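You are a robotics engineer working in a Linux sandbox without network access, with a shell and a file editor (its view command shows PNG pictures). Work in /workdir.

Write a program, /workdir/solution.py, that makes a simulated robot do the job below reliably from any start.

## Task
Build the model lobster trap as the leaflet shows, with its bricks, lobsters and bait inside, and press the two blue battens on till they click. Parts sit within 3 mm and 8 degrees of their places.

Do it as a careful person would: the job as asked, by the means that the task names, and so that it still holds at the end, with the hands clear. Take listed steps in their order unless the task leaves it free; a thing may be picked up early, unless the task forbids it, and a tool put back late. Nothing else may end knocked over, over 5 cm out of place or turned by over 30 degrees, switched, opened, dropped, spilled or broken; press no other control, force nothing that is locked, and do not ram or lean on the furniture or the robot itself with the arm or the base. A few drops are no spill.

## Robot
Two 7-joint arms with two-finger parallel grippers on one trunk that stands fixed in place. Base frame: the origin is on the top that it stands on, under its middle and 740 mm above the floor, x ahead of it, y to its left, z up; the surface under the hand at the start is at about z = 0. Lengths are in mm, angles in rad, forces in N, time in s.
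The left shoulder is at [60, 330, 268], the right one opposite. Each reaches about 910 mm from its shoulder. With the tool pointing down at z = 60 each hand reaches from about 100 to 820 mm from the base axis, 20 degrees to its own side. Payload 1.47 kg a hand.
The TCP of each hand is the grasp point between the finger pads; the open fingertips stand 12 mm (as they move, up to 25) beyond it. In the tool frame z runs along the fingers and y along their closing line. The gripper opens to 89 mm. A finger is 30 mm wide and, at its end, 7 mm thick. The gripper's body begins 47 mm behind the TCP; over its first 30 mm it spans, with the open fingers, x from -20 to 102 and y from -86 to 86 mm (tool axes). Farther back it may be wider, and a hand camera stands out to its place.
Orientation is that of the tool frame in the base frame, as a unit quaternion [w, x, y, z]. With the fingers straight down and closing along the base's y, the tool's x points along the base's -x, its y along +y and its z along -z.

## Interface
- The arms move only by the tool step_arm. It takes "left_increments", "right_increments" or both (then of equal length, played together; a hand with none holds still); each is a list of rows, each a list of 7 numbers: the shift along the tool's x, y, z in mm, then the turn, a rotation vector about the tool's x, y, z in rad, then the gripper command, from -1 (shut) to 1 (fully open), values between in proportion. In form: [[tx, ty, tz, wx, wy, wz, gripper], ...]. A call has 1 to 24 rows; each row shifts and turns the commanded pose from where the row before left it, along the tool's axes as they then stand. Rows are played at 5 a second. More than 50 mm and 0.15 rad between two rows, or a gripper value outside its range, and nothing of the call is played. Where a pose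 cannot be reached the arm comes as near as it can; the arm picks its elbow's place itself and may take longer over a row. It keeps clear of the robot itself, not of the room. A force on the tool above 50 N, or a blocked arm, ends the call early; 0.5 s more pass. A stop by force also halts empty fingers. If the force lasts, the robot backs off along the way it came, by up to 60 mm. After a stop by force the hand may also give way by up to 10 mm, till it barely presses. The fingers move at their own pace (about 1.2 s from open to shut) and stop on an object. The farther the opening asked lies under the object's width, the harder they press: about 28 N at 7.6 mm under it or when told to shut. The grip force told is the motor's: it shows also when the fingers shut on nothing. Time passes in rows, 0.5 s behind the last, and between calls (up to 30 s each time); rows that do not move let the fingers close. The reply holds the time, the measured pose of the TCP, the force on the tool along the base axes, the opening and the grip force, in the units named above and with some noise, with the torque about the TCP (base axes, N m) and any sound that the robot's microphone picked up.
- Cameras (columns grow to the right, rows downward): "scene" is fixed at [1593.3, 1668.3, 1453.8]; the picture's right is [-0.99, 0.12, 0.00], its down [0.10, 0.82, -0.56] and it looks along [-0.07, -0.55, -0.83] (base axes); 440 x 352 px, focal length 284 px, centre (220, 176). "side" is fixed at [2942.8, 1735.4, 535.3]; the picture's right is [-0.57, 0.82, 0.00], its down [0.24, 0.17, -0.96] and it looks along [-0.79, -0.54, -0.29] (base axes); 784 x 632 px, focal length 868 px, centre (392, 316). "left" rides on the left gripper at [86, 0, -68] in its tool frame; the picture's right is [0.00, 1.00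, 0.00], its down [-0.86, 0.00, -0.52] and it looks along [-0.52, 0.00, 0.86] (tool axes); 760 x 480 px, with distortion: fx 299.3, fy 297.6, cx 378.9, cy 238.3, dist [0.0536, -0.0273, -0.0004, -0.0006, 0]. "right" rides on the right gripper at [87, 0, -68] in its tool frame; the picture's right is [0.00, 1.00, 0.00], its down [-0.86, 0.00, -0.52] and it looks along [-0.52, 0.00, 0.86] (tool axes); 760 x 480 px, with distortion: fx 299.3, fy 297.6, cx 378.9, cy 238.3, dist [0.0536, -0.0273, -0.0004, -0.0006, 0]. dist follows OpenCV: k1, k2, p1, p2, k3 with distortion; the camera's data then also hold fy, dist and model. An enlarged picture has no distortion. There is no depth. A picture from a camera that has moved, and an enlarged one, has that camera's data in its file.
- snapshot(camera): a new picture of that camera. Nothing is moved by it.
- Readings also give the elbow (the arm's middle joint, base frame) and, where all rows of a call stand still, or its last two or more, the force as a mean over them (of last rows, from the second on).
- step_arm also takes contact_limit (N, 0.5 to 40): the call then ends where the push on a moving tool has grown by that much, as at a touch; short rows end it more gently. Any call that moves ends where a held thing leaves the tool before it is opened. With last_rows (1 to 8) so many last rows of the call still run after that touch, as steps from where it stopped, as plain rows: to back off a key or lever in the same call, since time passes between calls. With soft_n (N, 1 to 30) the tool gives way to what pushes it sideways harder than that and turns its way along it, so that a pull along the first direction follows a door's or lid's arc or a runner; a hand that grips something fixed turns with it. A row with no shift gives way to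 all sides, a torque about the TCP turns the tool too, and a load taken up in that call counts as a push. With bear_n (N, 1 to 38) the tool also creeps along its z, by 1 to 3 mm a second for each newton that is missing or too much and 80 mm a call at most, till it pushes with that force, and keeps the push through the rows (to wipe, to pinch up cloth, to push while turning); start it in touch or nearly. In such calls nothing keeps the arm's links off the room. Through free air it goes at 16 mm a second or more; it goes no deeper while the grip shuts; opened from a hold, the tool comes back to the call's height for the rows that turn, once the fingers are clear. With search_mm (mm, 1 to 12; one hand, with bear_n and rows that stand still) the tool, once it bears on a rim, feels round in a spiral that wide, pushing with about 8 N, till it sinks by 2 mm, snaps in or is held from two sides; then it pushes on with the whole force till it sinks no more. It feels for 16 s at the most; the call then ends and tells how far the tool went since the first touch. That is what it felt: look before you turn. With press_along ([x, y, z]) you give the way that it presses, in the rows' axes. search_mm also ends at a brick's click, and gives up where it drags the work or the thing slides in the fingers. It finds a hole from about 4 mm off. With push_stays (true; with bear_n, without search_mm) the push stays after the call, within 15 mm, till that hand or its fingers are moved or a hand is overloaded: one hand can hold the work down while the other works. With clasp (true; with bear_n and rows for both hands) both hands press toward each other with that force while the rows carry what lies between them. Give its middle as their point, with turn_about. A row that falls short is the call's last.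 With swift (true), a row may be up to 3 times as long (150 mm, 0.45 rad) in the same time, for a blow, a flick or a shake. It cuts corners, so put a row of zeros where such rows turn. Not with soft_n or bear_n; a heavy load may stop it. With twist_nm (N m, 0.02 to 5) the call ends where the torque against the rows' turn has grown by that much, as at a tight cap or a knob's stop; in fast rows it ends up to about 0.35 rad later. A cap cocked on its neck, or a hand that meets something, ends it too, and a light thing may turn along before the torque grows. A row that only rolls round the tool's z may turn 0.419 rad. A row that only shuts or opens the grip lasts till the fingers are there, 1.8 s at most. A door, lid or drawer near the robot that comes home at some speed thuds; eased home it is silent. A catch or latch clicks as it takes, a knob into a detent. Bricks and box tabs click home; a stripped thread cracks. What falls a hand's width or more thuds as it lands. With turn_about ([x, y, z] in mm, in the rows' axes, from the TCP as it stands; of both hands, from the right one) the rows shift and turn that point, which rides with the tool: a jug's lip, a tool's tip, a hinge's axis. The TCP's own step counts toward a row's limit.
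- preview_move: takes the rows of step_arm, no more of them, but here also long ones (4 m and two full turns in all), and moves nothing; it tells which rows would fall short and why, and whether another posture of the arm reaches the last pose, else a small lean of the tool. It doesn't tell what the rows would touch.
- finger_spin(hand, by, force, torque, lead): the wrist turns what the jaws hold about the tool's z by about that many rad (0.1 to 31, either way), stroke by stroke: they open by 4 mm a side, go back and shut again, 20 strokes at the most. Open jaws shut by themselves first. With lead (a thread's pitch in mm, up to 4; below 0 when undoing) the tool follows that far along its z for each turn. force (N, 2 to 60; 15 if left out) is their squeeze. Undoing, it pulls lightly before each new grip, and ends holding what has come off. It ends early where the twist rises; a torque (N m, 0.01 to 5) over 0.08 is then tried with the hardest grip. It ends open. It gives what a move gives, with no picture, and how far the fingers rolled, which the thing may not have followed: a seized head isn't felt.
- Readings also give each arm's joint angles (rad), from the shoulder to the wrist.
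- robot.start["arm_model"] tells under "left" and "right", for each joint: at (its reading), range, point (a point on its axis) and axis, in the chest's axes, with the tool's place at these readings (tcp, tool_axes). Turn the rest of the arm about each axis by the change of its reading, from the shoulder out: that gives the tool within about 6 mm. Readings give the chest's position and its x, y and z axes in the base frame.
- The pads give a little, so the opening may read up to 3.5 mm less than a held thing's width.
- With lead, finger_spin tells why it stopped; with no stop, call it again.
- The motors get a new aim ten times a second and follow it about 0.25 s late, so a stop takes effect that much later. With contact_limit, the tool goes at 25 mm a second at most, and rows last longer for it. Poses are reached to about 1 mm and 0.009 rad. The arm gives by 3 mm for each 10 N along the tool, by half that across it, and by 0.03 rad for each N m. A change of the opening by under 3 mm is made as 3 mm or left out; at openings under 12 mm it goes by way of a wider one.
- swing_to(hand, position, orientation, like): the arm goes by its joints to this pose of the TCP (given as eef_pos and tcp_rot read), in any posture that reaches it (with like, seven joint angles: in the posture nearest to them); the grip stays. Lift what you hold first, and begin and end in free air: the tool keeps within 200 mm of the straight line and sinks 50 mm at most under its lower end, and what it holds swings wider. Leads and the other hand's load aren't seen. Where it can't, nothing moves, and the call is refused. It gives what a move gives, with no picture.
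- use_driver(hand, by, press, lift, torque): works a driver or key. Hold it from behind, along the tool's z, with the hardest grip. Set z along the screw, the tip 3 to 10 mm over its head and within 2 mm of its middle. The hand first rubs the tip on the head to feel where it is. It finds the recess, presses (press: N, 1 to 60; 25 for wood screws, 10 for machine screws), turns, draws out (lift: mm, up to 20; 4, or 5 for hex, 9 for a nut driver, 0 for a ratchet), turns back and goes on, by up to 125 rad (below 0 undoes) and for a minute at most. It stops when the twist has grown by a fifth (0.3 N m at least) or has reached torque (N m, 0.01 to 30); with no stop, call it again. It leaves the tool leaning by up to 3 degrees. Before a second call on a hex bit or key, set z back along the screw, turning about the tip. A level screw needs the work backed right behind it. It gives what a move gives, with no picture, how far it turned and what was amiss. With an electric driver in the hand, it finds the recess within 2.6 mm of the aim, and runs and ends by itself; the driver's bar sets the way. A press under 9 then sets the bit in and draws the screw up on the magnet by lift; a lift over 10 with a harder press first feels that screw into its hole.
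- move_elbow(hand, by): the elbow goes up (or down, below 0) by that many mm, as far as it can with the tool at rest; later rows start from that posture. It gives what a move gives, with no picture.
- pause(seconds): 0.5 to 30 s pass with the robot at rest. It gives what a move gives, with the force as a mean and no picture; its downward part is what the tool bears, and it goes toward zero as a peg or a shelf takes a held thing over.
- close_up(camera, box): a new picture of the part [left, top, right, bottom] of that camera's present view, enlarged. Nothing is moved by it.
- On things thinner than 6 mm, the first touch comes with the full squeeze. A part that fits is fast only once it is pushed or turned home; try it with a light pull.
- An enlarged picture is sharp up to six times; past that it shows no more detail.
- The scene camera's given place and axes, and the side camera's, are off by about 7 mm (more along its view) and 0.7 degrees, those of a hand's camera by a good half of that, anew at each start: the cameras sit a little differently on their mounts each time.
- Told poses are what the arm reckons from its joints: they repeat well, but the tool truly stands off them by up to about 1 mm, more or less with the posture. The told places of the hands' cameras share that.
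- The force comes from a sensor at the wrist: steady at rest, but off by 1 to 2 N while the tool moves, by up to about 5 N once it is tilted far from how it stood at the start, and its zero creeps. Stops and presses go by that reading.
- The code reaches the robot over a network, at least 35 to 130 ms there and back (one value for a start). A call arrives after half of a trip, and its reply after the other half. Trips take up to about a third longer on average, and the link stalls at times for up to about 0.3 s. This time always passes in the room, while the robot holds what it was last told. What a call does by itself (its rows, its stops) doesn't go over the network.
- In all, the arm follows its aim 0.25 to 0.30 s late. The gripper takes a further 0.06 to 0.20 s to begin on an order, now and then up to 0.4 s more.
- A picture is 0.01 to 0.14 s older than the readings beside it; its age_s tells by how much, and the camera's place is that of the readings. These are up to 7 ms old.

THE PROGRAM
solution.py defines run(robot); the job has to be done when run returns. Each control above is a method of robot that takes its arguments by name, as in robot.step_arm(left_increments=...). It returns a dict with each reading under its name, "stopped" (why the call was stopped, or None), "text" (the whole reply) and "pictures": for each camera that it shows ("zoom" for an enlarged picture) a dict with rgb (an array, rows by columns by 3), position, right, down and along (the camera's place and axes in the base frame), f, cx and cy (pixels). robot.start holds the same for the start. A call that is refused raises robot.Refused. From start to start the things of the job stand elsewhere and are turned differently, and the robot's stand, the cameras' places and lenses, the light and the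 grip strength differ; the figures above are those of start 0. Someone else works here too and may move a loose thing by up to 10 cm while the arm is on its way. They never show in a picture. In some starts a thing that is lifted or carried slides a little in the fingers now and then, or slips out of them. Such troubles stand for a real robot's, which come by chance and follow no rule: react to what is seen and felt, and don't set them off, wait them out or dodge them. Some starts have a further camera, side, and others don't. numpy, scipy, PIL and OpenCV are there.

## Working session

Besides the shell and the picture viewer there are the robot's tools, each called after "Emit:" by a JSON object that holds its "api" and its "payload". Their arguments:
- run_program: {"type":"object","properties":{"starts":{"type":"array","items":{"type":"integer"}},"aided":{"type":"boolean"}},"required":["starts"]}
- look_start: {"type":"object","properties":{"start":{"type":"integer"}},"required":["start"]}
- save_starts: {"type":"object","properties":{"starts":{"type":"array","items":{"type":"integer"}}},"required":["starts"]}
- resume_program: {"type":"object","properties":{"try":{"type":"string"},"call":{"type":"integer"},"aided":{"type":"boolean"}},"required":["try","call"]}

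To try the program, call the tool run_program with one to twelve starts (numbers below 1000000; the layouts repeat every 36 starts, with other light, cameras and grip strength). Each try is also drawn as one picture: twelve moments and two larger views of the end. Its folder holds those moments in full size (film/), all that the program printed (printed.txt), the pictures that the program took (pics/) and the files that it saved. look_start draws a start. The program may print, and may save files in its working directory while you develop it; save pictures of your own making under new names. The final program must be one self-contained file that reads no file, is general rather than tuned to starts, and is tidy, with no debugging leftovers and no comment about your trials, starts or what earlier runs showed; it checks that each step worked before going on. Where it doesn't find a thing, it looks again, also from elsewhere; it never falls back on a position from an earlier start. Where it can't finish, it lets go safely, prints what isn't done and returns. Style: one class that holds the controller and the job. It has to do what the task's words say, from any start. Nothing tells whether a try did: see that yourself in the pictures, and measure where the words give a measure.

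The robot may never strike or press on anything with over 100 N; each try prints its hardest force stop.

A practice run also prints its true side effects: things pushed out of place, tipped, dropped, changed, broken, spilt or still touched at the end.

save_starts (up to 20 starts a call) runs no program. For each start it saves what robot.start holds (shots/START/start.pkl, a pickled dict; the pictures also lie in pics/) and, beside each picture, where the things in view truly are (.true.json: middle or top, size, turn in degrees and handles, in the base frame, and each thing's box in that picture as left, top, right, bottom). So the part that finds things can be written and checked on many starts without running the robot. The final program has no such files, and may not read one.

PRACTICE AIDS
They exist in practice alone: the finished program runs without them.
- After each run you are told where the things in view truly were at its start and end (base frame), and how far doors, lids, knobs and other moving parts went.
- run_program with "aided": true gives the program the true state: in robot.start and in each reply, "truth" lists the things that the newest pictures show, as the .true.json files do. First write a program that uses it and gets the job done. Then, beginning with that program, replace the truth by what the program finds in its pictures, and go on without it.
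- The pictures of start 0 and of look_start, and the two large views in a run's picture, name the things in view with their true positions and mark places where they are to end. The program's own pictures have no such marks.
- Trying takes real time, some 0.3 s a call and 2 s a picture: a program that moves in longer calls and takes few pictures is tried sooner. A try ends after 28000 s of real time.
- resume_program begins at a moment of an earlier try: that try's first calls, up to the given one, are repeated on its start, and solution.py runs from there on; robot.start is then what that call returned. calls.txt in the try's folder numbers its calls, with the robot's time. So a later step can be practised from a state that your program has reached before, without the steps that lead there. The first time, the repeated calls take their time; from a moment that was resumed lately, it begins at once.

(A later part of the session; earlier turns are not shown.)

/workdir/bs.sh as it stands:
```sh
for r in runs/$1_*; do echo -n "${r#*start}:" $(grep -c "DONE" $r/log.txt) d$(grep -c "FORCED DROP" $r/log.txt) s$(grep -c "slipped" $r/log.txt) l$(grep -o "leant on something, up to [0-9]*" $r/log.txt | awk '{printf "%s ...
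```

```bash
cd /workdir && python build.py && sed -n '/    def pick(/,/    def fit_trap/p' src/f_job.py
```

```text
2771 lines
    def pick(self, thing, plan, watched):
        """Takes a part up. If its goal is to be watched, the other hand goes there first."""
        hand, planned, self.focus = plan.hand, thing.pose, middle_of(thing)
        close = self.touches_trap(thing)
        aside, self.jostled = self.way_out(thing, plan) * close, self.jostled or close

        def check(shift=1.5):
            if not self.refit(thing, [self.look(hand, corners_of(thing, 25))], shift) or \
                    pose_gap(thing.sort, thing.pose, planned) > 8:
                raise Setback(f"the {thing.sort.name} isn't where it was")

        with self.trying(plan.tool):
            self.opening[hand] = plan.opening
            self.hover(hand, plan.tool, standoff_of(thing, plan))
            if watched:
                with suppress(NoWay):
                    self.watch(other(hand), thing.sort, plan.goal, plan.hold)
            check(3)
            self.seize(thing, plan, check)
        if aside.any():
            self.feel_to(hand, shifted(self.tool(hand), aside + Z * 3), 2.5, 4)
        self.rise(hand)

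    def hand_over(self, first, second):
        """Passes the carried part to the other hand."""
        load, thing, form = self.load, self.load.thing, self.load.thing.sort.shape

        def check():
            sigma = doubt(thing.pose, 1.5, 1.5, 0.01, 0.01, form.middle)
            fit = fit_pose(form, thing.pose, [self.look(second.hand, corners_of(thing, 25))], [], sigma)
            thing.pose = fit.pose if grade(fit) > SEEN else thing.pose

        with self.trying(second.tool):
            self.travel(first.hand, first.goal @ invert(load.pose))
            self.opening[second.hand] = second.opening
            self.travel(second.hand, backed(second.tool, 120), low=second.tool)
            thing.pose = self.tool(first.hand) @ load.pose
            if not self.fit_load([self.look(each, corners_of(thing, 25)) for each in HANDS]):
                raise Setback(f"the {thing.sort.name} isn't to be seen in the hand")
            thing.pose = self.tool(first.hand) @ load.pose
            second.flip = invert(first.goal) @ second.tool @ invert(second.hold)
            self.seize(thing, second, check)
        self.load.origin = self.free_spots(thing, second.goal[:3, :3], self.table_room(thing), [second.hand])[0][0]
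        self.set_fingers(first.hand, slack_opening(first.width))
        self.feel_to(first.hand, self.aim[first.hand] @ pose(-Z * 100))

    def lay_down(self, thing, plan):
        """Takes a part up, lays it on the table as planned, and looks how it has come to lie."""
        self.pick(thing, plan, False)
        self.set_down(plan.goal)
        self.review(self.focus, thing.sort.shape.radius + 90)

    def clear_away(self, thing):
        """Lays a part that is in the way, or hard to get at, on the table."""
        aloft = self.stance(thing, shifted(self.floor.pose @ thing.sort.seats[0], Z * CRUISE), firm_holds(thing.sort))
        laying = self.detour(thing, self.stance(thing, thing.pose), aloft)
        if not laying:
            raise Setback(f"one {thing.sort.name} is in the way and can't be taken off")
        self.set_seat(thing, None)
        self.lay_down(thing, laying[0])

    def shove(self, hand, push, force):
        """Pushes a body along with the shut fingertips, and gives the shift that it has probably made."""
        self.jostled, way = True, unit(push.shift)
        with self.trying(push.tool):
            self.park(other(hand))
            self.set_fingers(hand, 0)
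            self.hover(hand, push.tool)
            if not (self.feel_to(hand, shifted(push.tool, Z * 20)) and self.feel_to(hand, push.tool, 2.5, 5)):
                raise Setback("the fingertips don't get down behind a part")
        if not self.feel_to(hand, shifted(push.tool, stroke_of(push)), force=force):
            self.shunned.append(push.tool)
        gone = (self.tool(hand) - push.tool)[:3, 3] @ way
        self.feel_to(hand, shifted(self.tool(hand), -way * min(gone, push.lead + 3)))
        self.rise(hand)
        return way * max(gone - push.lead, 0)

    def make_room(self, thing, goal):
        """Takes away what crowds a part's goal; or gets the part, which the fingers can't get at, into the open."""
        parts = self.hindrances(thing, goal, firm_holds(thing.sort))
        if parts == []:
            if push := self.shoving(thing):
                return self.review(self.focus + self.shove(*push, 5) / 2)
            if push := self.widening(thing):
                shift = self.shove(*push, 14)
                self.pushed += shift
                self.move_floor(shifted(self.floor.pose, shift))
                return self.review((self.focus + middle_of(self.floor)) / 2)
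            parts = self.hindrances(thing, thing.pose)
            parts = parts and parts + [thing]
        if not parts:
            raise Setback(f"the fingers can't get at the {thing.sort.name} or its seat")
        for each in parts:
            self.clear_away(each)

    def fetch(self, sort, seat):
        """Gets a part of a sort into a hand, held so that it can go into the seat; or makes a move toward that."""
        goal = self.floor.pose @ seat
        thing, plans, final = self.choose(sort, goal) or (self.loose(sort.name)[0], None, False)
        self.focus = middle_of(thing)
        if not plans or self.lying_over(thing, goal):
            self.make_room(thing, goal)
        elif final:
            self.pick(thing, plans[0], len(plans) == 1)
            for first, second in pairwise(plans):
                self.hand_over(first, second)
            self.load.seat, self.load.goal = seat, invert(self.floor.pose) @ plans[-1].goal
        else:
            self.lay_down(thing, plans[0])

    # ------------------------------------------------------------ setting a part down

    def faces(self, hand, point):
        """Whether a hand's camera has a point well in view."""
        x, y, z = apply(invert(self.aim[hand] @ CAMERA), point)
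        return abs(x) < 0.4 * z and -0.3 * z < y < 0.22 * z and z < 600 and self.gap(hand) > 80

    def watch(self, hand, sort, goal, hold):
        """Puts a hand's camera where it tells most about a part that the other hand holds over its goal.
        Tells whether there is such a place."""
        worker, point, tool = other(hand), apply(goal, sort.shape.middle), goal @ hold
        stops = [shifted(tool, Z * z) for z in (0, 60, 130)]
        if not self.load:
            raised = shifted(self.aim[worker], Z * 70)
            stops += list(thinned(np.array([raised] + glide(raised, stops[-1], 100)), 6))
        joints = np.vstack([clear_postures(self.arm[worker], np.array(stops), self.tall())[0], self.joints(worker)])
        others = self.balls(worker, joints).reshape(-1, 4)
        tools, joints, room = self.viewpoints(hand, point, (330, 390, 470, 560), (35, 50), others)
        efforts = np.abs(joints - self.joints(hand)).max(1) / 25 + np.maximum(0, 0.5 - room)
        if self.faces(hand, point) and ball_gap(self.balls(hand, self.joints(hand)[None]), others)[0] > 30:
            tools, efforts = np.concatenate([tools, self.aim[hand][None]]), np.r_[efforts, -0.15]
        if not len(tools):
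            return False
        efforts += sum(np.linalg.norm((tools - failed)[:, :3, 3], axis=1) < 100 for failed in self.shunned)
        part, tool = (shifted(each, Z * (sort.entry + 8)) for each in (goal, tool))
        screens = [(hand_shape(self.gap(worker)), tool, 1.5), (CAMERA_SHAPE, tool, 3)] + self.screens(point)
        known = np.linalg.inv(held_doubt(sort, tool, invert(hold), 3, 2))
        known = known.T @ known + insight(sort.shape, part, (tool @ CAMERA)[:3, 3], screens)
        doubts = [level_variance(sort.shape, known + insight(sort.shape, part, eye, screens))
                  for eye in (tools @ CAMERA)[:, :3, 3]]
        best = np.argmin(0.5 * np.log(doubts) + efforts)
        if best < len(joints):
            self.opening[hand] = OPEN
            with self.trying(tools[best]):
                self.travel(hand, tools[best], False)
        return True

    def fit_trap(self, views, shift, start):
```

Emit:
{"api": "run_program", "payload": {"starts": [3027,399], "aided": true}}

```text
start 3027: the program ran to its end; ended at 1402 s after 665 calls; force stops 0; side effects: none; picture: runs/053_start3027/film.png
truly, at the start (base frame, mm): trap floor middle [441.0, -24.0, 23.0], turned 143.0 degrees; side panel middle [620.0, -270.0, 52.0], turned 132.0 degrees; side panel middle [583.0, -304.0, 52.0], turned 132.0 degrees; top lath middle [765.0, -139.0, 30.0], turned 132.0 degrees; top lath middle [731.0, -170.0, 30.0], turned 132.0 degrees; top lath middle [697.0, -201.0, 30.0], turned 132.0 degrees; top lath middle [663.0, -232.0, 30.0], turned 132.0 degrees; end frame middle [262.0, 71.0, 61.0], turned 135.0 degrees; end frame middle [198.0, 134.0, 61.0], turned 135.0 degrees; net frame middle [230.0, 102.0, 53.0],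 turned 135.0 degrees; ballast brick middle [413.0, 315.0, 12.0], turned -46.0 degrees; toy lobster middle [385.0, 230.0, 21.0], turned 135.0 degrees; ballast brick middle [286.0, 223.0, 27.0], turned 135.0 degrees; toy lobster middle [307.0, 308.0, 21.0], turned 135.0 degrees; model buoy middle [205.0, 311.0, 53.0], turned 135.0 degrees; blue batten middle [156.0, 177.0, 24.0], turned 135.0 degrees
truly, at the end (base frame, mm): trap floor middle [443.0, -25.0, 23.0], turned 142.0 degrees; side panel middle [492.0, 39.0, 55.0], turned 142.0 degrees; side panel middle [394.0, -88.0, 55.0], turned 142.0 degrees; top lath middle [410.0, -67.0, 107.0], turned 142.0 degrees; top lath middle [433.0, -39.0, 107.0], turned -38.0 degrees; top lath middle [455.0, -11.0, 107.0], turned -38.0 degrees; top lath middle [477.0, 18.0, 107.0], turned 142.0 degrees; end frame middle [534.0, -95.0, 64.0], turned 142.0 degrees; end frame middle [352.0, 45.0, 64.0], turned 142.0 degrees; net frame middle [443.0, -25.0, 56.0], turned 142.0 degrees; ballast brick middle [456.0, -103.0, 15.0], turned 142.0 degrees; toy lobster middle [421.0, 38.0, 19.0], turned 142.0 degrees; ballast brick middle [521.0, -19.0, 15.0], turned 142.0 degrees; toy lobster middle [377.0, -19.0, 19.0], turned 142.0 degrees; bait bead middle [489.0, -61.0, 20.0], turned -76.0 degrees; model buoy middle [443.0, -25.0, 138.0], turned -162.0 degrees

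start 399: the program ran to its end; ended at 1157 s after 545 calls; force stops 0; side effects: none; picture: runs/053_start399/film.png
truly, at the start (base frame, mm): trap floor middle [441.0, -24.0, 23.0], turned 143.0 degrees; side panel middle [620.0, -270.0, 52.0], turned 132.0 degrees; side panel middle [583.0, -304.0, 52.0], turned 132.0 degrees; top lath middle [765.0, -139.0, 30.0], turned 132.0 degrees; top lath middle [731.0, -170.0, 30.0], turned 132.0 degrees; top lath middle [697.0, -201.0, 30.0], turned 132.0 degrees; top lath middle [663.0, -231.0, 30.0], turned 132.0 degrees; end frame middle [262.0, 71.0, 61.0], turned 135.0 degrees; end frame middle [198.0, 134.0, 61.0], turned 135.0 degrees; net frame middle [230.0, 103.0, 53.0], turned 135.0 degrees; ballast brick middle [412.0, 315.0, 12.0], turned -46.0 degrees; toy lobster middle [385.0, 230.0, 21.0], turned 135.0 degrees; ballast brick middle [286.0, 223.0, 27.0], turned 135.0 degrees; toy lobster middle [307.0, 308.0, 21.0], turned 135.0 degrees; bait bead middle [240.0, 276.0, 32.0], turned 135.0 degrees; model buoy middle [205.0, 311.0, 53.0], turned 135.0 degrees
truly, at the end (base frame, mm): trap floor middle [441.0, -24.0, 23.0], turned 143.0 degrees; side panel middle [393.0, -88.0, 55.0], turned -37.0 degrees; side panel middle [490.0, 40.0, 55.0], turned -37.0 degrees; top lath middle [409.0, -67.0, 107.0], turned 143.0 degrees; top lath middle [431.0, -38.0, 107.0], turned 143.0 degrees; top lath middle [453.0, -9.0, 107.0], turned 143.0 degrees; top lath middle [475.0, 20.0, 107.0], turned -37.0 degrees; end frame middle [533.0, -93.0, 64.0], turned 143.0 degrees; end frame middle [350.0, 46.0, 64.0], turned 143.0 degrees; net frame middle [442.0, -23.0, 56.0], turned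 143.0 degrees; ballast brick middle [456.0, -100.0, 15.0], turned -37.0 degrees; toy lobster middle [418.0, 38.0, 19.0], turned 142.0 degrees; ballast brick middle [519.0, -17.0, 15.0], turned -37.0 degrees; toy lobster middle [375.0, -18.0, 19.0], turned 143.0 degrees; bait bead middle [488.0, -59.0, 20.0], turned -73.0 degrees; model buoy middle [442.0, -23.0, 138.0], turned -124.0 degrees
```

```bash
cd /workdir && ./keep.sh >/dev/null 2>&1; bash bs.sh 053; grep -H "SETBACK" runs/053_*/log.txt | cut -c15-140; awk '$1>=58 && $1<=84' runs/053_start3027/log.txt | grep -v " #[0-9]" | sed 's/ e \[[^]]*\] F \[[^]]*\]//' | cut -d' ' -f1,5- | cut -c1-150; sed -n '/    def seize(/,/    def pick(/p' src/f_job.py | head -50; cat > solution.py <<'E'
def run(robot):
    print("\n".join(l for l in robot.start["text"].splitlines() if not l.startswith(("chest", "left_")))[:1200])
E
```

```text
3027: 17 d0 s2 l5,8,7,10,7, | 399: 17 d0 s0 l | 
3027/log.txt:293 649 98 970    SETBACK the end frame slipped out of the fingers
3027/log.txt:424 885 118 1363   SETBACK the lath slipped out of the fingers
3027/log.txt:518 1106 157 1724    SETBACK there is no free way for the arm
3027/log.txt:536 1147 160 1770    SETBACK there is no free way for the arm
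58      > step l 7  [139.1 160.3 343.9] g 88.9 q3 -0.14 q7 -1.65 L375 
59      > step l 2  [139.1 160.3 343.9] g 88.9 q3 -0.14 q7 -1.65 L375 
60      > swin l 0  [-20.8 789.8 489.8] g 88.9 q3 -0.09 q7 -1.75 L463 
61    > step r 24  [240.7 275.9 152.1] g 33.8 q3 0.37 q7 1.52 L37 
62    > move r 0 14.538757095623964 [240.6 275.9 152.3] g 33.8 q3 0.38 q7 1.52 L37 
62    watch left bead [486.6  -59.38   5.  ] [-0.    0.   26.92]
64    > step r 15 8 [241.5 275.5  80. ] g 33.8 q3 0.35 q7 1.54 L31 
66    > step r 2 8 [240.1 275.8  74.4] g 33.8 q3 0.34 q7 1.55 L31 
67    > step r 9 8 [240.5 275.4  45. ] g 33.8 q3 0.33 q7 1.54 L25 
68    > step r 1  [240.6 275.4  44.9] g 23.9 q3 0.33 q7 1.54 L25 
69    > step r 12  [241.2 275.8 167. ] g 23.9 q3 0.36 q7 1.51 L38 
69  insert
70   > step r 24  [486. -60. 166.] g 23.9 q3 0.63 q7 -1.81 L34 
71   > move r 0 12.158302576010101 [486.  -60.  166.1] g 23.9 q3 0.63 q7 -1.81 L34 
71   watch left bead [486.6  -59.38   5.  ] [-0.    0.   26.92]
71    swing left [515.59 105.05 346.01] 0.0
72     > step l 6  [-20.3 789.8 489.9] g 88.9 q3 -0.09 q7 -1.75 L463 
73     > step l 2  [-20.3 789.8 489.9] g 88.9 q3 -0.09 q7 -1.75 L463 
74     > swin l 0  [515.2 104.9 345.5] g 88.9 q3 0.16 q7 1.66 L418 
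75    > step l 10  [515.  105.1 170.5] g 88.9 q3 0.17 q7 1.52 L416 
78   > step r 17 8 [486.7 -58.6  81.5] g 23.9 q3 0.57 q7 -1.72 L29 
80   lower [486.42 -58.93  32.23] False
81    > step r 3 8 [486.4 -59.5  75.2] g 23.9 q3 0.56 q7 -1.71 L29 
82    > step r 18 6 [487.  -59.7  32.6] g 23.6 q3 0.51 q7 -1.67 L26 stopped in row 18 (right hand): TOUCH
82   release
83    > step r 1  [487.  -59.7  32.6] g 28.9 q3 0.51 q7 -1.66 L26 
84    > step r 12  [486.4 -58.6 165.4] g 28.9 q3 0.63 q7 -1.81 L34 
84  confirm right  [-57.5   0.    5. ]
    def seize(self, thing, plan, check):
        """Goes down onto the planned hold, with a last check of the part's place on the way, and shuts the fingers."""
        hand, above = plan.hand, standoff_of(thing, plan)

        def approach(distance, step=5.0):
            return self.feel_to(hand, backed(thing.pose @ plan.flip @ plan.hold, distance), step)

        if not approach(above):
            raise Setback(f"something is in the way to the {thing.sort.name}")
        check()
        if not (approach(above - 6) and approach(0, 3.5)):
            raise Setback(f"the fingers don't get round the {thing.sort.name}")
        self.set_fingers(hand, 0)
        gap = self.readings[hand + "_finger_gap"]
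        if not max(plan.width - 5, 2) < gap < plan.width + 2.5:
            self.set_fingers(hand, plan.opening)
            raise Setback(f"the fingers didn't get hold of the {thing.sort.name}")
        thing.stray = True
        self.load = Record(hand=hand, thing=thing, pose=invert(plan.hold), gap=gap, width=plan.width,
                           origin=self.tool(hand) @ invert(plan.hold), seat=None, goal=None, tries=0)

    def way_out(self, thing, plan):
        """The least level shift after which a part can be lifted without catching on the fitted ones."""
        middle, shifts = middle_of(thing), np.vstack([circle(radius, 12) for radius in (0, 4, 8, 13, 20, 30)])
        ground = relief([(each.sort.shape, each.pose) for each in self.fitted()], middle, 170, 1.5, 3)
        caught = (headroom(ground, apply(thing.pose, thing.sort.skin)[:, None, None] + shifts[:, None]) < -19).mean(0)
        grounds = grounds_at(self.bodies(thing), middle)
        free, _ = hand_room(grounds, plan.width, plan.tool[:3, :3], plan.tool[:3, 3] + shifts)
        return shifts[np.argmin(caught + np.linalg.norm(shifts, axis=1) / np.where(free, 3000, 1))]

    def pick(self, thing, plan, watched):
```

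```bash
cd /workdir && awk '$1>=505 && $1<=545' runs/053_start3027/log.txt | grep -v " #[0-9]" | sed 's/ e \[[^]]*\] F \[[^]]*\]//' | cut -d' ' -f1,5- | cut -c1-170; grep leant runs/053_start3027/log.txt | cut -d' ' -f1 | tr '\n' ' '; awk '{d=$2-p; p=$2; if (($1>=416&&$1<=423)) printf "%s:%s%.1f ", $1, substr($4,1,2), d}' runs/051_start3027/calls.txt
```

```text
505   > step l 3 8 [375.5 -42.  152.8] g 17.9 q3 0.76 q7 0.31 L229 
507   lower [375.79 -41.81 129.14] False
508    > step l 3 8 [375.9 -42.2 147.7] g 17.9 q3 0.76 q7 0.32 L228 
509    > step l 9 6 [375.8 -41.2 129.4] g 17.9 q3 0.74 q7 0.34 L221 
509   release
510    > step l 1  [375.6 -41.4 128.4] g 22.8 q3 0.74 q7 0.34 L221 
511    > step l 7  [375.3 -41.3 166.4] g 22.8 q3 0.76 q7 0.29 L237 
511  confirm left  [  0.  54. 102.]
513  DONE lath
513  STATE 513 rss 338
513  search buoy
513  fetch buoy [  0.   0. 102.]
513   plan right 1.89 30 40 [204.82 310.53  51.12] z [-0.19  0.18 -0.97] to [442.69 -25.82 137.  ] z [ 0.2  -0.16 -0.97] True
513   pick   True
513    park left False 
513     swing left [-20. 790. 490.]
514      > step l 10  [374.9 -40.4 355. ] g 22.8 q3 0.76 q7 0.21 L320 
515      > step l 2  [374.9 -40.4 354.9] g 22.8 q3 0.76 q7 0.21 L320 
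516      > swin l 0  [-21.  788.9 490. ] g 22.8 q3 -0.04 q7 0.34 L462 
517    > step r 24  [208.3 180.  227. ] g 40.7 q3 0.76 q7 0.79 L49 
518    > step r 12  [208.6 276.2 173.9] g 40.7 q3 0.54 q7 1.78 L42 right hand out of reach, approached as far as the arm can: row 7 (row 7: the arm would meet the other a
518    SETBACK there is no free way for the arm
518  recover
519   > step l 2  [-20.7 789.  490.3] g 22.8 q3 -0.04 q7 0.34 L462 
520   > step r 2  [208.3 276.1 173.3] g 40.7 q3 0.54 q7 1.78 L42 
520   review [204.82 310.53  51.12]
520    inspect [204.82 310.53  20.  ] 200 3
520     park right False 
521      > step r 24  [ 379.  -520.2  381.9] g 40.7 q3 -0.30 q7 1.66 L50 
522      > step r 2  [ 378.8 -520.3  381.8] g 40.7 q3 -0.30 q7 1.66 L50 
523     > step l 18  [222.1 404.8 257.5] g 88.9 q3 0.37 q7 0.62 L310 
524     > move l 0 45.541431203844354 [222.6 404.6 257.2] g 88.9 q3 0.12 q7 1.00 L406 
526     > step l 15  [300.7 311.9 257.3] g 88.9 q3 -0.02 q7 0.11 L431 
528     > step l 15  [223.3 219.1 257.3] g 88.9 q3 -0.16 q7 -0.76 L408 
529  STATE 529 rss 338
529  search buoy
529  fetch buoy [  0.   0. 102.]
529   plan right 1.9 30 40 [205.13 310.47  50.77] z [-0.25  0.06 -0.97] to [442.69 -25.82 137.  ] z [ 0.2  -0.16 -0.97] True
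529   pick   True
529    park left False 
529     swing left [-20. 790. 490.]
530      > step l 8  [223.6 219.4 344.3] g 88.9 q3 -0.13 q7 -0.75 L447 
531      > step l 2  [223.6 219.5 344.3] g 88.9 q3 -0.13 q7 -0.75 L447 
532      > swin l 0  [-20.1 789.3 489.9] g 88.9 q3 -0.06 q7 -0.71 L462 
532    swing right [188.07 225.4  355.87] 0.0
533     > step r 6  [ 378.7 -520.5  382. ] g 40.7 q3 -0.30 q7 1.66 L50 
534     > step r 2  [ 378.7 -520.5  382. ] g 40.7 q3 -0.30 q7 1.66 L50 
535     > swin r 0  [189.4 224.9 356.4] g 40.7 q3 0.03 q7 1.46 L54 
536    > step r 10  [201.4 282.5 226.9] g 40.7 q3 0.05 q7 1.42 L42 right hand out of reach, approached as far as the arm can: row 6 (row 6: the arm would meet the other a
536    SETBACK there is no free way for the arm
536  recover
537   > step l 2  [-20.1 789.3 489.9] g 88.9 q3 -0.06 q7 -0.71 L462 
538   > step r 2  [201.6 282.5 226.9] g 40.7 q3 0.05 q7 1.42 L42 
538   review [205.13 310.47  50.77]
538    inspect [205.13 310.47  20.  ] 200 3
538     park right False 
539      > step r 24  [ 378.6 -520.2  380.8] g 40.7 q3 -0.74 q7 1.91 L80 
540      > step r 1  [ 378.6 -519.8  380.8] g 40.7 q3 -0.74 q7 1.91 L80 
541      > move r 0 31.94242283392373 [ 379.  -519.2  381.3] g 40.7 q3 -0.45 q7 1.73 L58 
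541     swing left [221.47 217.83 344.37] 0.0
542      > step l 6  [-20.1 789.3 489.9] g 88.9 q3 -0.06 q7 -0.71 L462 
543      > step l 2  [-20.1 789.3 489.9] g 88.9 q3 -0.06 q7 -0.71 L462 
544      > swin l 0  [221.1 217.2 344.3] g 88.9 q3 -0.00 q7 -0.93 L445 
545     > step l 8  [221.  217.4 257.2] g 88.9 q3 0.00 q7 -0.95 L407 
393 396 398 399 401 416:cl0.1 417:st1.1 418:st1.2 419:st1.2 420:st2.9 421:st5.5 422:st1.6 423:mo1.0 
```

Emit:
{"api": "resume_program", "payload": {"try": "051_start3027", "call": 540}}

```text
start 3027: the program ran to its end; ended at 1099 s after 0 calls; force stops 1, the hardest at 89 N; side effects: lt brick0 broken; picture: runs/054_start3027/film.png
truly, at the start (base frame, mm): trap floor middle [441.0, -24.0, 23.0], turned 143.0 degrees; side panel middle [620.0, -270.0, 52.0], turned 132.0 degrees; side panel middle [583.0, -304.0, 52.0], turned 132.0 degrees; top lath middle [765.0, -139.0, 30.0], turned 132.0 degrees; top lath middle [731.0, -170.0, 30.0], turned 132.0 degrees; top lath middle [697.0, -201.0, 30.0], turned 132.0 degrees; top lath middle [663.0, -232.0, 30.0], turned 132.0 degrees; end frame middle [262.0, 71.0, 61.0], turned 135.0 degrees; end frame middle [198.0, 134.0, 61.0], turned 135.0 degrees; net frame middle [230.0, 102.0, 53.0], turned 135.0 degrees; ballast brick middle [413.0, 315.0, 12.0], turned -46.0 degrees; toy lobster middle [385.0, 230.0, 21.0], turned 135.0 degrees; ballast brick middle [286.0, 223.0, 27.0], turned 135.0 degrees; toy lobster middle [307.0, 308.0, 21.0], turned 135.0 degrees; model buoy middle [205.0, 311.0, 53.0], turned 135.0 degrees; blue batten middle [156.0, 177.0, 24.0], turned 135.0 degrees
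truly, at the end (base frame, mm): trap floor middle [443.0, -23.0, 23.0], turned 143.0 degrees; side panel middle [491.0, 40.0, 55.0], turned 143.0 degrees; side panel middle [395.0, -87.0, 55.0], turned 143.0 degrees; top lath middle [456.0, -26.0, 70.0], turned 157.0 degrees; top lath middle [731.0, -170.0, 30.0], turned 132.0 degrees; top lath middle [697.0, -201.0, 30.0], turned 132.0 degrees; top lath middle [663.0, -232.0, 30.0], turned 132.0 degrees; end frame middle [534.0, -93.0, 64.0], turned 143.0 degrees; end frame middle [311.0, 66.0, 28.0], turned -37.0 degrees; net frame middle [230.0, 103.0, 53.0], turned 135.0 degrees; ballast brick middle [5372.0, 16761.0, -60734.0], turned 57.0 degrees; toy lobster middle [420.0, 39.0, 19.0], turned 143.0 degrees; ballast brick middle [521.0, -17.0, 15.0], turned 143.0 degrees; toy lobster middle [376.0, -18.0, 19.0], turned 142.0 degrees; model buoy middle [206.0, 312.0, 53.0], turned 135.0 degrees; blue batten middle [156.0, 177.0, 24.0], turned 135.0 degrees
time_s: 1098.6
right_eef_pos: [188.8, 224.8, 346.0]
right_tcp_rot: [-0.03, 0.967, -0.218, -0.125]
right_ft_force: [0.0, -0.1, -0.4]
right_wrist_torque: [0.02, 0.03, 0.0]
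right_finger_gap: 39.9
right_gripper_force: 0.0
right_joint angles: [1.206, 0.293, 0.038, 1.36, 0.248, 1.459, 1.662]
right_elbow: [106.1, -203.0, 532.9]
stops so far: 1, the hardest at 89 N
```

Emit:
{"api": "resume_program", "payload": {"try": "051_start3027", "call": 211}}

```text
start 3027: the program ran to its end; ended at 457 s after 0 calls; force stops 1, the hardest at 89 N; side effects: none; picture: runs/055_start3027/film.png
truly, at the start (base frame, mm): trap floor middle [441.0, -24.0, 23.0], turned 143.0 degrees; side panel middle [620.0, -270.0, 52.0], turned 132.0 degrees; side panel middle [583.0, -304.0, 52.0], turned 132.0 degrees; top lath middle [765.0, -139.0, 30.0], turned 132.0 degrees; top lath middle [731.0, -170.0, 30.0], turned 132.0 degrees; top lath middle [697.0, -201.0, 30.0], turned 132.0 degrees; top lath middle [663.0, -232.0, 30.0], turned 132.0 degrees; end frame middle [262.0, 71.0, 61.0], turned 135.0 degrees; end frame middle [198.0, 134.0, 61.0], turned 135.0 degrees; net frame middle [230.0, 102.0, 53.0], turned 135.0 degrees; ballast brick middle [413.0, 315.0, 12.0], turned -46.0 degrees; toy lobster middle [385.0, 230.0, 21.0], turned 135.0 degrees; ballast brick middle [286.0, 223.0, 27.0], turned 135.0 degrees; toy lobster middle [307.0, 308.0, 21.0], turned 135.0 degrees; model buoy middle [205.0, 311.0, 53.0], turned 135.0 degrees; blue batten middle [156.0, 177.0, 24.0], turned 135.0 degrees
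truly, at the end (base frame, mm): trap floor middle [443.0, -22.0, 23.0], turned 142.0 degrees; side panel middle [620.0, -270.0, 52.0], turned 132.0 degrees; side panel middle [583.0, -304.0, 52.0], turned 132.0 degrees; top lath middle [765.0, -139.0, 30.0], turned 132.0 degrees; top lath middle [731.0, -170.0, 30.0], turned 132.0 degrees; top lath middle [697.0, -201.0, 30.0], turned 132.0 degrees; top lath middle [663.0, -232.0, 30.0], turned 132.0 degrees; end frame middle [263.0, 73.0, 61.0], turned 135.0 degrees; end frame middle [199.0, 136.0, 61.0], turned 135.0 degrees; net frame middle [231.0, 104.0, 53.0], turned 135.0 degrees; ballast brick middle [413.0, 315.0, 12.0], turned -46.0 degrees; toy lobster middle [421.0, 41.0, 19.0], turned 143.0 degrees; ballast brick middle [288.0, 224.0, 27.0], turned 135.0 degrees; toy lobster middle [376.0, -16.0, 19.0], turned 142.0 degrees; bait bead middle [488.0, -57.0, 20.0], turned 75.0 degrees; model buoy middle [207.0, 313.0, 53.0], turned 135.0 degrees
time_s: 457.3
right_eef_pos: [285.6, 222.1, 152.4]
right_tcp_rot: [-0.001, 0.924, 0.382, 0.0]
right_ft_force: [-0.1, -0.2, -0.4]
right_mean force: [-0.16, -0.26, -0.27]
right_wrist_torque: [0.02, 0.0, 0.01]
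right_finger_gap: 65.7
right_gripper_force: 0.1
right_joint angles: [1.147, 0.492, 0.044, 1.599, -0.023, 1.052, 0.412]
right_elbow: [134.0, -160.9, 502.0]
left joints allow a turn about the tool's z of: [5.061, -1.222]
stops so far: 1, the hardest at 89 N
```

```bash
cd /workdir && awk '{d=$2-p; p=$2; if (($1>=200&&$1<=212)||($1>=232&&$1<=250)||($1>=344&&$1<=359)) printf "%s:%s%.1f ", $1, substr($4,1,2), d}' runs/051_start3027/calls.txt; echo; paste runs/051_start3027/calls.txt runs/054_start3027/calls.txt | awk 'NF==8{d=$2-p; p=$2; e=$6-q; q=$6; if (d-e>0.45||e-d>0.45) printf "%s:%s %.1f/%.1f  ", $1, substr($4,1,2), d, e}'; wc -l runs/054_start3027/calls.txt
```

```text
200:cl0.1 201:st5.2 202:st1.1 203:sw4.2 204:st2.4 205:st1.0 206:sw4.0 207:st2.7 208:st3.1 209:st1.0 210:sw3.1 211:st1.8 212:cl0.1 232:cl0.1 233:st11.2 234:cl0.1 235:st4.9 236:cl0.1 237:st1.0 238:st1.8 239:st2.0 240:st3.0 241:st5.5 242:st5.4 243:st1.0 244:st2.3 245:st1.0 246:st3.0 247:st4.7 248:mo1.1 249:st3.8 250:cl0.1 344:cl0.1 345:cl0.1 346:st3.5 347:st1.0 348:sw2.9 349:st3.9 350:st5.0 351:cl0.1 352:st1.3 353:cl0.1 354:st1.1 355:st2.8 356:st1.4 357:st3.1 358:st2.6 359:cl0.4 
109:st 1.6/1.0  148:st 1.0/1.6  176:st 2.7/5.2  229:st 1.6/1.0  240:st 3.0/2.3  242:st 5.4/4.4  244:st 2.3/1.0  245:st 1.0/2.1  318:st 2.3/1.7  348:sw 2.9/3.6  350:st 5.0/5.8  361:st 5.6/3.4  406:st 5.3/6.0  540 runs/054_start3027/calls.txt
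```

Emit:
{"api": "resume_program", "payload": {"try": "051_start3027", "call": 111}}

```text
start 3027: the program ran to its end; ended at 259 s after 0 calls; force stops 1, the hardest at 89 N; side effects: none; picture: runs/056_start3027/film.png
truly, at the start (base frame, mm): trap floor middle [441.0, -24.0, 23.0], turned 143.0 degrees; side panel middle [620.0, -270.0, 52.0], turned 132.0 degrees; side panel middle [583.0, -304.0, 52.0], turned 132.0 degrees; top lath middle [765.0, -139.0, 30.0], turned 132.0 degrees; top lath middle [731.0, -170.0, 30.0], turned 132.0 degrees; top lath middle [697.0, -201.0, 30.0], turned 132.0 degrees; top lath middle [663.0, -232.0, 30.0], turned 132.0 degrees; end frame middle [262.0, 71.0, 61.0], turned 135.0 degrees; end frame middle [198.0, 134.0, 61.0], turned 135.0 degrees; net frame middle [230.0, 102.0, 53.0], turned 135.0 degrees; ballast brick middle [413.0, 315.0, 12.0], turned -46.0 degrees; toy lobster middle [385.0, 230.0, 21.0], turned 135.0 degrees; ballast brick middle [286.0, 223.0, 27.0], turned 135.0 degrees; toy lobster middle [307.0, 308.0, 21.0], turned 135.0 degrees; model buoy middle [205.0, 311.0, 53.0], turned 135.0 degrees; blue batten middle [156.0, 177.0, 24.0], turned 135.0 degrees
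truly, at the end (base frame, mm): trap floor middle [444.0, -23.0, 23.0], turned 142.0 degrees; side panel middle [620.0, -270.0, 52.0], turned 132.0 degrees; side panel middle [583.0, -304.0, 52.0], turned 132.0 degrees; top lath middle [765.0, -139.0, 30.0], turned 132.0 degrees; top lath middle [731.0, -170.0, 30.0], turned 132.0 degrees; top lath middle [697.0, -201.0, 30.0], turned 132.0 degrees; top lath middle [663.0, -232.0, 30.0], turned 132.0 degrees; end frame middle [262.0, 71.0, 61.0], turned 135.0 degrees; end frame middle [198.0, 134.0, 61.0], turned 135.0 degrees; net frame middle [230.0, 102.0, 53.0], turned 135.0 degrees; ballast brick middle [413.0, 315.0, 12.0], turned -46.0 degrees; toy lobster middle [385.0, 230.0, 21.0], turned 135.0 degrees; ballast brick middle [286.0, 223.0, 27.0], turned 135.0 degrees; toy lobster middle [307.0, 308.0, 21.0], turned 135.0 degrees; bait bead middle [588.0, -472.0, 14.0], turned 137.0 degrees; model buoy middle [205.0, 311.0, 53.0], turned 135.0 degrees
time_s: 258.9
right_eef_pos: [572.2, -379.5, 259.3]
right_tcp_rot: [-0.061, 0.64, 0.764, 0.049]
right_ft_force: [0.0, 0.1, 0.0]
right_mean force: [-0.24, 0.11, 0.14]
right_wrist_torque: [-0.01, 0.02, 0.0]
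right_finger_gap: 88.5
right_gripper_force: 0.1
right_joint angles: [0.08, 0.18, -0.265, 1.731, 0.201, 1.3, -1.99]
right_elbow: [163.0, -334.9, 547.0]
right joints allow a turn about the tool's z of: [5.061, -1.047]
stops so far: 1, the hardest at 89 N
```

```bash
cd /workdir && sed -n '/^def stance/,/^def transfers/p' src/e_plan.py
```

```text
def stance(sort, place, grounds, tall, arms, shunned, among=None):
    """One end of a transfer, where a part has a pose: the groups of holds (among some) that are free there and, for
    each hand and group, each hold's cost at the best of the like poses and which pose that is."""
    poses, tried, tools = like_poses(sort, place), [], []
    for g, group in enumerate(holds_of(sort.name)):
        for w, where in enumerate(poses) if among is None or g in among else ():
            axes = where[:3, :3] @ group.axes
            tilt = np.arccos(np.clip(-axes[2, 2], -1, 1))
            if tilt < sort.tilt:
                places = apply(where, group.places)
                free, roomy = hand_room(grounds, group.width, axes, places)
                if free.any():
                    costs = np.where(free, np.where(roomy, 0, 0.3) + 1.2 * tilt, np.inf)
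                    costs += aversion(shunned, axes, places)
                    tried.append((g, w, costs, len(tools) + group.sample_of))
                    tools += [pose(each, axes) for each in places[group.samples]]
    result, lift = {hand: {} for hand in arms}, max(CRUISE - apply(place, sort.shape.corners)[:, 2].min(), 60)
    for hand, arm in arms.items() if tried else ():
        reach = reach_costs(arm, np.array(tools), tall, grounds[2], lift)
        for g, w, costs, index in tried:
            best, which = result[hand].get(g, (np.inf, 0))
            result[hand][g] = np.minimum(best, costs + reach[index]), np.where(costs + reach[index] < best, w, which)
    groups = {g for costs in result.values() for g in costs if np.isfinite(costs[g][0]).any()}
    return Record(where=place, poses=poses, grounds=grounds, groups=groups, costs=result)


@lru_cache(maxsize=None)
def widest_opening(name, g, k):
    """How wide the fingers may open at a hold for the part's own sake; 0 if the hand would run into the part."""
    group = holds_of(name)[g]
    points = apply(invert(pose(group.places[k], group.axes)), KINDS[name].skin)
    least, wide = slack_opening(group.width), min(group.width + 10, OPEN)
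    if depth_in(finger_solids(group.width, least), points).max() > 0.5 or \
            depth_in(body_solids(group.width) + CAMERA_SOLIDS, points).max() > -4:
        return 0
    return max(wide, least) if depth_in(finger_solids(wide, wide), points).max() < -2.5 else least


def transfers(sort, take, give, hands):
```

Emit:
{"api": "resume_program", "payload": {"try": "051_start3027", "call": 104}}

```text
start 3027: the program ran to its end; ended at 238 s after 0 calls; force stops 1, the hardest at 89 N; side effects: lt bait is still touched; picture: runs/057_start3027/film.png
truly, at the start (base frame, mm): trap floor middle [441.0, -24.0, 23.0], turned 143.0 degrees; side panel middle [620.0, -270.0, 52.0], turned 132.0 degrees; side panel middle [583.0, -304.0, 52.0], turned 132.0 degrees; top lath middle [765.0, -139.0, 30.0], turned 132.0 degrees; top lath middle [731.0, -170.0, 30.0], turned 132.0 degrees; top lath middle [697.0, -201.0, 30.0], turned 132.0 degrees; top lath middle [663.0, -232.0, 30.0], turned 132.0 degrees; end frame middle [262.0, 71.0, 61.0], turned 135.0 degrees; end frame middle [198.0, 134.0, 61.0], turned 135.0 degrees; net frame middle [230.0, 102.0, 53.0], turned 135.0 degrees; ballast brick middle [413.0, 315.0, 12.0], turned -46.0 degrees; toy lobster middle [385.0, 230.0, 21.0], turned 135.0 degrees; ballast brick middle [286.0, 223.0, 27.0], turned 135.0 degrees; toy lobster middle [307.0, 308.0, 21.0], turned 135.0 degrees; model buoy middle [205.0, 311.0, 53.0], turned 135.0 degrees; blue batten middle [156.0, 177.0, 24.0], turned 135.0 degrees
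truly, at the end (base frame, mm): trap floor middle [444.0, -23.0, 23.0], turned 142.0 degrees; side panel middle [620.0, -270.0, 52.0], turned 132.0 degrees; side panel middle [583.0, -304.0, 52.0], turned 132.0 degrees; top lath middle [765.0, -139.0, 30.0], turned 132.0 degrees; top lath middle [731.0, -170.0, 30.0], turned 132.0 degrees; top lath middle [697.0, -201.0, 30.0], turned 132.0 degrees; top lath middle [663.0, -232.0, 30.0], turned 132.0 degrees; end frame middle [262.0, 71.0, 61.0], turned 135.0 degrees; end frame middle [198.0, 134.0, 61.0], turned 135.0 degrees; net frame middle [230.0, 102.0, 53.0], turned 135.0 degrees; ballast brick middle [413.0, 315.0, 12.0], turned -46.0 degrees; toy lobster middle [385.0, 230.0, 21.0], turned 135.0 degrees; ballast brick middle [286.0, 223.0, 27.0], turned 135.0 degrees; toy lobster middle [307.0, 308.0, 21.0], turned 135.0 degrees; bait bead middle [301.0, -37.0, 35.0], turned 137.0 degrees; model buoy middle [205.0, 311.0, 53.0], turned 135.0 degrees
time_s: 237.9
right_eef_pos: [300.1, -36.9, 45.4]
right_tcp_rot: [0.002, 0.54, 0.841, 0.013]
right_ft_force: [-0.6, -1.3, 2.4]
right_wrist_torque: [0.04, -0.04, 0.0]
right_finger_gap: 22.0
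right_gripper_force: 28.0
right_joint angles: [0.562, 0.059, 0.318, 2.602, -0.045, 0.457, -1.082]
right_elbow: [108.1, -280.0, 557.9]
right joints allow a turn about the tool's z of: [4.189, -1.92]
stops so far: 1, the hardest at 89 N
stopped in row 16 (right hand): the force on the tool passed its limit at 89 N (the readings are from after the stop); the commanded pose is now the measured one
```

```bash
cd /workdir && grep -h "out of reach" runs/04*/log.txt runs/05*/log.txt | sed 's/ F \[[^]]*\]//' | cut -d' ' -f1,5- | tr -s ' ' | cut -c1-330 | tail -8; grep -l "out of reach" runs/04*/log.txt runs/05*/log.txt | tr '\n' ' '; sed -n '/    def lower(/,/    def confirm(/p' src/f_job.py
```

```text
283 > move r 0 124.16119189384727 [359.3 -22.1 240.4] e [ 0.2 0.6 -0.5] g 88.9 q3 1.09 q7 3.06 L81 right hand out of reach, approached as far as the arm can: row 1
274 > step r 12 [ 620.8 -119.2 294.5] e [15.7 0.1 49.2] g 25.9 q3 0.23 q7 0.74 L17 right hand out of reach, approached as far as the arm can: row 9 (row 9: the arm is stretched; short by 16.0 mm and 0.0 rad)
433 > step r 10 [650.6 36. 322.9] e [-4.9 1.1 21. ] g 88.5 q3 0.76 q7 -0.02 L4 right hand out of reach, approached as far as the arm can: row 8 (row 8: the arm is stretched; short by 8.0 mm and 0.0 rad) | the right upper arm leant on something, up to 25 N
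410 > move l 0 64.76875449235303 [264.9 35.2 297.4] e [-0.1 2.5 0.1] g 88.8 q3 0.57 q7 3.04 L112 left hand out of reach, approached as far as the arm can: row 1
171 > step l 19 [436.5 -85.1 172.3] e [-3.8 -1.9 0.3] g 23.9 q3 0.30 q7 -0.61 L71 left hand out of reach, approached as far as the arm can: row 16 (row 16: the arm would meet the other arm; short by 4.0 mm and 0.0 rad)
492 > move r 0 115.62991152844239 [ 262. -134.5 303.4] e [-0.4 0.5 -0.4] g 88.8 q3 0.55 q7 3.04 L105 right hand out of reach, approached as far as the arm can: row 1
518 > step r 12 [208.6 276.2 173.9] e [ 18.3 22.2 -23.9] g 40.7 q3 0.54 q7 1.78 L42 right hand out of reach, approached as far as the arm can: row 7 (row 7: the arm would meet the other arm; short by 5.0 mm and 0.035 rad)
536 > step r 10 [201.4 282.5 226.9] e [-15.6 28.1 -59. ] g 40.7 q3 0.05 q7 1.42 L42 right hand out of reach, approached as far as the arm can: row 6 (row 6: the arm would meet the other arm; short by 25.0 mm and 0.0 rad)
runs/043_start310/log.txt runs/043_start311/log.txt runs/043_start314/log.txt runs/043_start317/log.txt runs/043_start320/log.txt runs/044_start332/log.txt runs/050_start388/log.txt runs/050_start389/log.txt runs/053_start3027/log.txt     def lower(self, goal, feel_round):
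        """Brings the tool down to a pose and tells whether the carried part has gone home; if not, it is eased off."""
        hand, sort = self.load.hand, self.load.thing.sort

        def short():
            return self.tool(hand)[2, 3] - goal[2, 3]

        self.feel_to(hand, shifted(goal, Z * (sort.entry + 2.5)), 2.5)
        self.feel_to(hand, shifted(goal, -Z * 1.5), 2.5, 6)
        if feel_round and short() > NEARLY_HOME:
            self.send(hand, np.zeros((4, 6)), bear_n=8, search_mm=3, press_along=(-goal[2, :3]).tolist())
            self.aim[hand] = self.tool(hand)
        if (3.5 if sort.name == "batten" else 1.5) < short() < sort.entry - 2:
            self.feel_to(hand, shifted(goal, -Z * 14), 1.5, 12)
        if short() < NEARLY_HOME:
            return True
        self.play(hand, glide(self.aim[hand], shifted(self.aim[hand], Z * 5), 2.5))
        return False

    def confirm(self, hand, thing, seat):
```

Emit:
{"api": "resume_program", "payload": {"try": "051_start3027", "call": 103}}

```text
start 3027: the program ran to its end; ended at 234 s after 0 calls; force stops 0; side effects: lt bait is still touched; picture: runs/058_start3027/film.png
truly, at the start (base frame, mm): trap floor middle [441.0, -24.0, 23.0], turned 143.0 degrees; side panel middle [620.0, -270.0, 52.0], turned 132.0 degrees; side panel middle [583.0, -304.0, 52.0], turned 132.0 degrees; top lath middle [765.0, -139.0, 30.0], turned 132.0 degrees; top lath middle [731.0, -170.0, 30.0], turned 132.0 degrees; top lath middle [697.0, -201.0, 30.0], turned 132.0 degrees; top lath middle [663.0, -232.0, 30.0], turned 132.0 degrees; end frame middle [262.0, 71.0, 61.0], turned 135.0 degrees; end frame middle [198.0, 134.0, 61.0], turned 135.0 degrees; net frame middle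 [230.0, 102.0, 53.0], turned 135.0 degrees; ballast brick middle [413.0, 315.0, 12.0], turned -46.0 degrees; toy lobster middle [385.0, 230.0, 21.0], turned 135.0 degrees; ballast brick middle [286.0, 223.0, 27.0], turned 135.0 degrees; toy lobster middle [307.0, 308.0, 21.0], turned 135.0 degrees; model buoy middle [205.0, 311.0, 53.0], turned 135.0 degrees; blue batten middle [156.0, 177.0, 24.0], turned 135.0 degrees
truly, at the end (base frame, mm): trap floor middle [441.0, -24.0, 23.0], turned 143.0 degrees; side panel middle [620.0, -270.0, 52.0], turned 132.0 degrees; side panel middle [583.0, -304.0, 52.0], turned 132.0 degrees; top lath middle [765.0, -139.0, 30.0], turned 132.0 degrees; top lath middle [731.0, -170.0, 30.0], turned 132.0 degrees; top lath middle [697.0, -201.0, 30.0], turned 132.0 degrees; top lath middle [663.0, -232.0, 30.0], turned 132.0 degrees; end frame middle [262.0, 71.0, 61.0], turned 135.0 degrees; end frame middle [198.0, 134.0, 61.0], turned 135.0 degrees; net frame middle [230.0, 102.0, 53.0], turned 135.0 degrees; ballast brick middle [413.0, 315.0, 12.0], turned -46.0 degrees; toy lobster middle [385.0, 230.0, 21.0], turned 135.0 degrees; ballast brick middle [286.0, 223.0, 27.0], turned 135.0 degrees; toy lobster middle [307.0, 308.0, 21.0], turned 135.0 degrees; bait bead middle [240.0, 276.0, 131.0], turned 137.0 degrees; model buoy middle [205.0, 311.0, 53.0], turned 135.0 degrees
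time_s: 234.1
right_eef_pos: [239.9, 276.0, 142.6]
right_tcp_rot: [-0.001, 0.539, 0.842, 0.0]
right_ft_force: [-0.3, -0.2, -0.4]
right_wrist_torque: [0.04, -0.05, 0.02]
right_finger_gap: 22.0
right_gripper_force: 28.0
right_joint angles: [1.009, 0.663, 0.379, 1.4, -0.253, 1.126, -0.579]
right_elbow: [160.1, -135.0, 468.9]
right hand out of reach, approached as far as the arm can: row 1 (row 1: the arm would meet the other arm; short by 24.0 mm and 0.0 rad)
right joints allow a turn about the tool's z of: [4.014, 0.0]
```

```bash
cd /workdir; sed -n '/^def reach_costs/,/^def stance/p' src/e_plan.py | head -40; grep -n "self.send(\|self.play(\|COLUMN_BALLS" src/*.py | cut -c1-170
```

```text
def reach_costs(arm, tools, tall, ground, lift=60):
    """The cost of having an arm at these tool poses and lifted above them.
    Its links must keep off the tall balls, its wrist off the ground, and its hand off the shoulders' columns."""
    raised = tools.copy()
    raised[:, 2, 3] = np.maximum(tools[:, 2, 3] + lift, 200)
    joints, room, gap = clear_postures(arm, np.concatenate([tools, raised]), tall)
    room, gap = (each.reshape(2, -1).min(0) for each in (room, gap))
    aside = ball_gap(moved_balls(tools, HAND_BALLS), COLUMN_BALLS)
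    across = np.maximum(0, -tools[:, 1, 3] * np.sign(arm.points[0, 1])) / 300
    costs = across + 0.6 * np.abs(joints[:len(tools), 2]) + 2 * np.maximum(0, 0.5 - room)
    costs += np.maximum(0, 1 - gap / 20) + np.maximum(0, 3 - gap / 3) + np.maximum(0, 2.5 - aside / 16)
    above = wrist_room(arm, joints[:len(tools)], ground)
    return np.where((room > 0.12) & (gap > -2) & (aside > 0) & (above > 0), costs, np.inf)


def aversion(shunned, axes, places):
    """The cost of a hand at these places for being like tool poses that have failed; three failures rule it out."""
    gaps = [np.linalg.norm(places - tool[:3, 3], axis=-1) for tool in shunned if (axes * tool[:3, :3]).sum() > 2.9]
    near, same = (sum(gap < most for gap in gaps) for most in (60, 7))
    return np.where(near < 3, 0.5 * near + 0.6 * same, np.inf)


def stance(sort, place, grounds, tall, arms, shunned, among=None):
src/c_arm.py:123:COLUMN_BALLS = np.array([(60, 330 * side, z, 60) for side in SIDES for z in range(20, 290, 40)], float)
src/e_plan.py:82:    aside = ball_gap(moved_balls(tools, HAND_BALLS), COLUMN_BALLS)
src/f_job.py:183:        return self.send(hand, [twist_between(a, b) for a, b in zip([start] + path, path)], **options)
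src/f_job.py:188:        return self.play(hand, glide(self.aim[hand], target, step), contact_limit=force)
src/f_job.py:192:        self.send(hand, np.zeros((1, 6)))
src/f_job.py:262:            self.play(hand, path)
src/f_job.py:294:        if not self.play(hand, path, **({"contact_limit": 8} if self.crowds(hand, path) else {})):
src/f_job.py:332:        if path is None or not self.play(hand, path) or np.linalg.norm((self.tool(hand) - target)[:3, 3]) > 15:
src/f_job.py:1040:            self.send(hand, np.zeros((4, 6)), bear_n=8, search_mm=3, press_along=(-goal[2, :3]).tolist())
src/f_job.py:1046:        self.play(hand, glide(self.aim[hand], shifted(self.aim[hand], Z * 5), 2.5))
src/f_job.py:1077:            self.play(hand, [shifted(self.aim[hand], -astray * (0.5, 0.5, 0) - Z * 3)] * 2)
src/f_job.py:1078:        self.play(hand, glide(self.aim[hand], shifted(self.tool(hand), Z * 10), 5))
```

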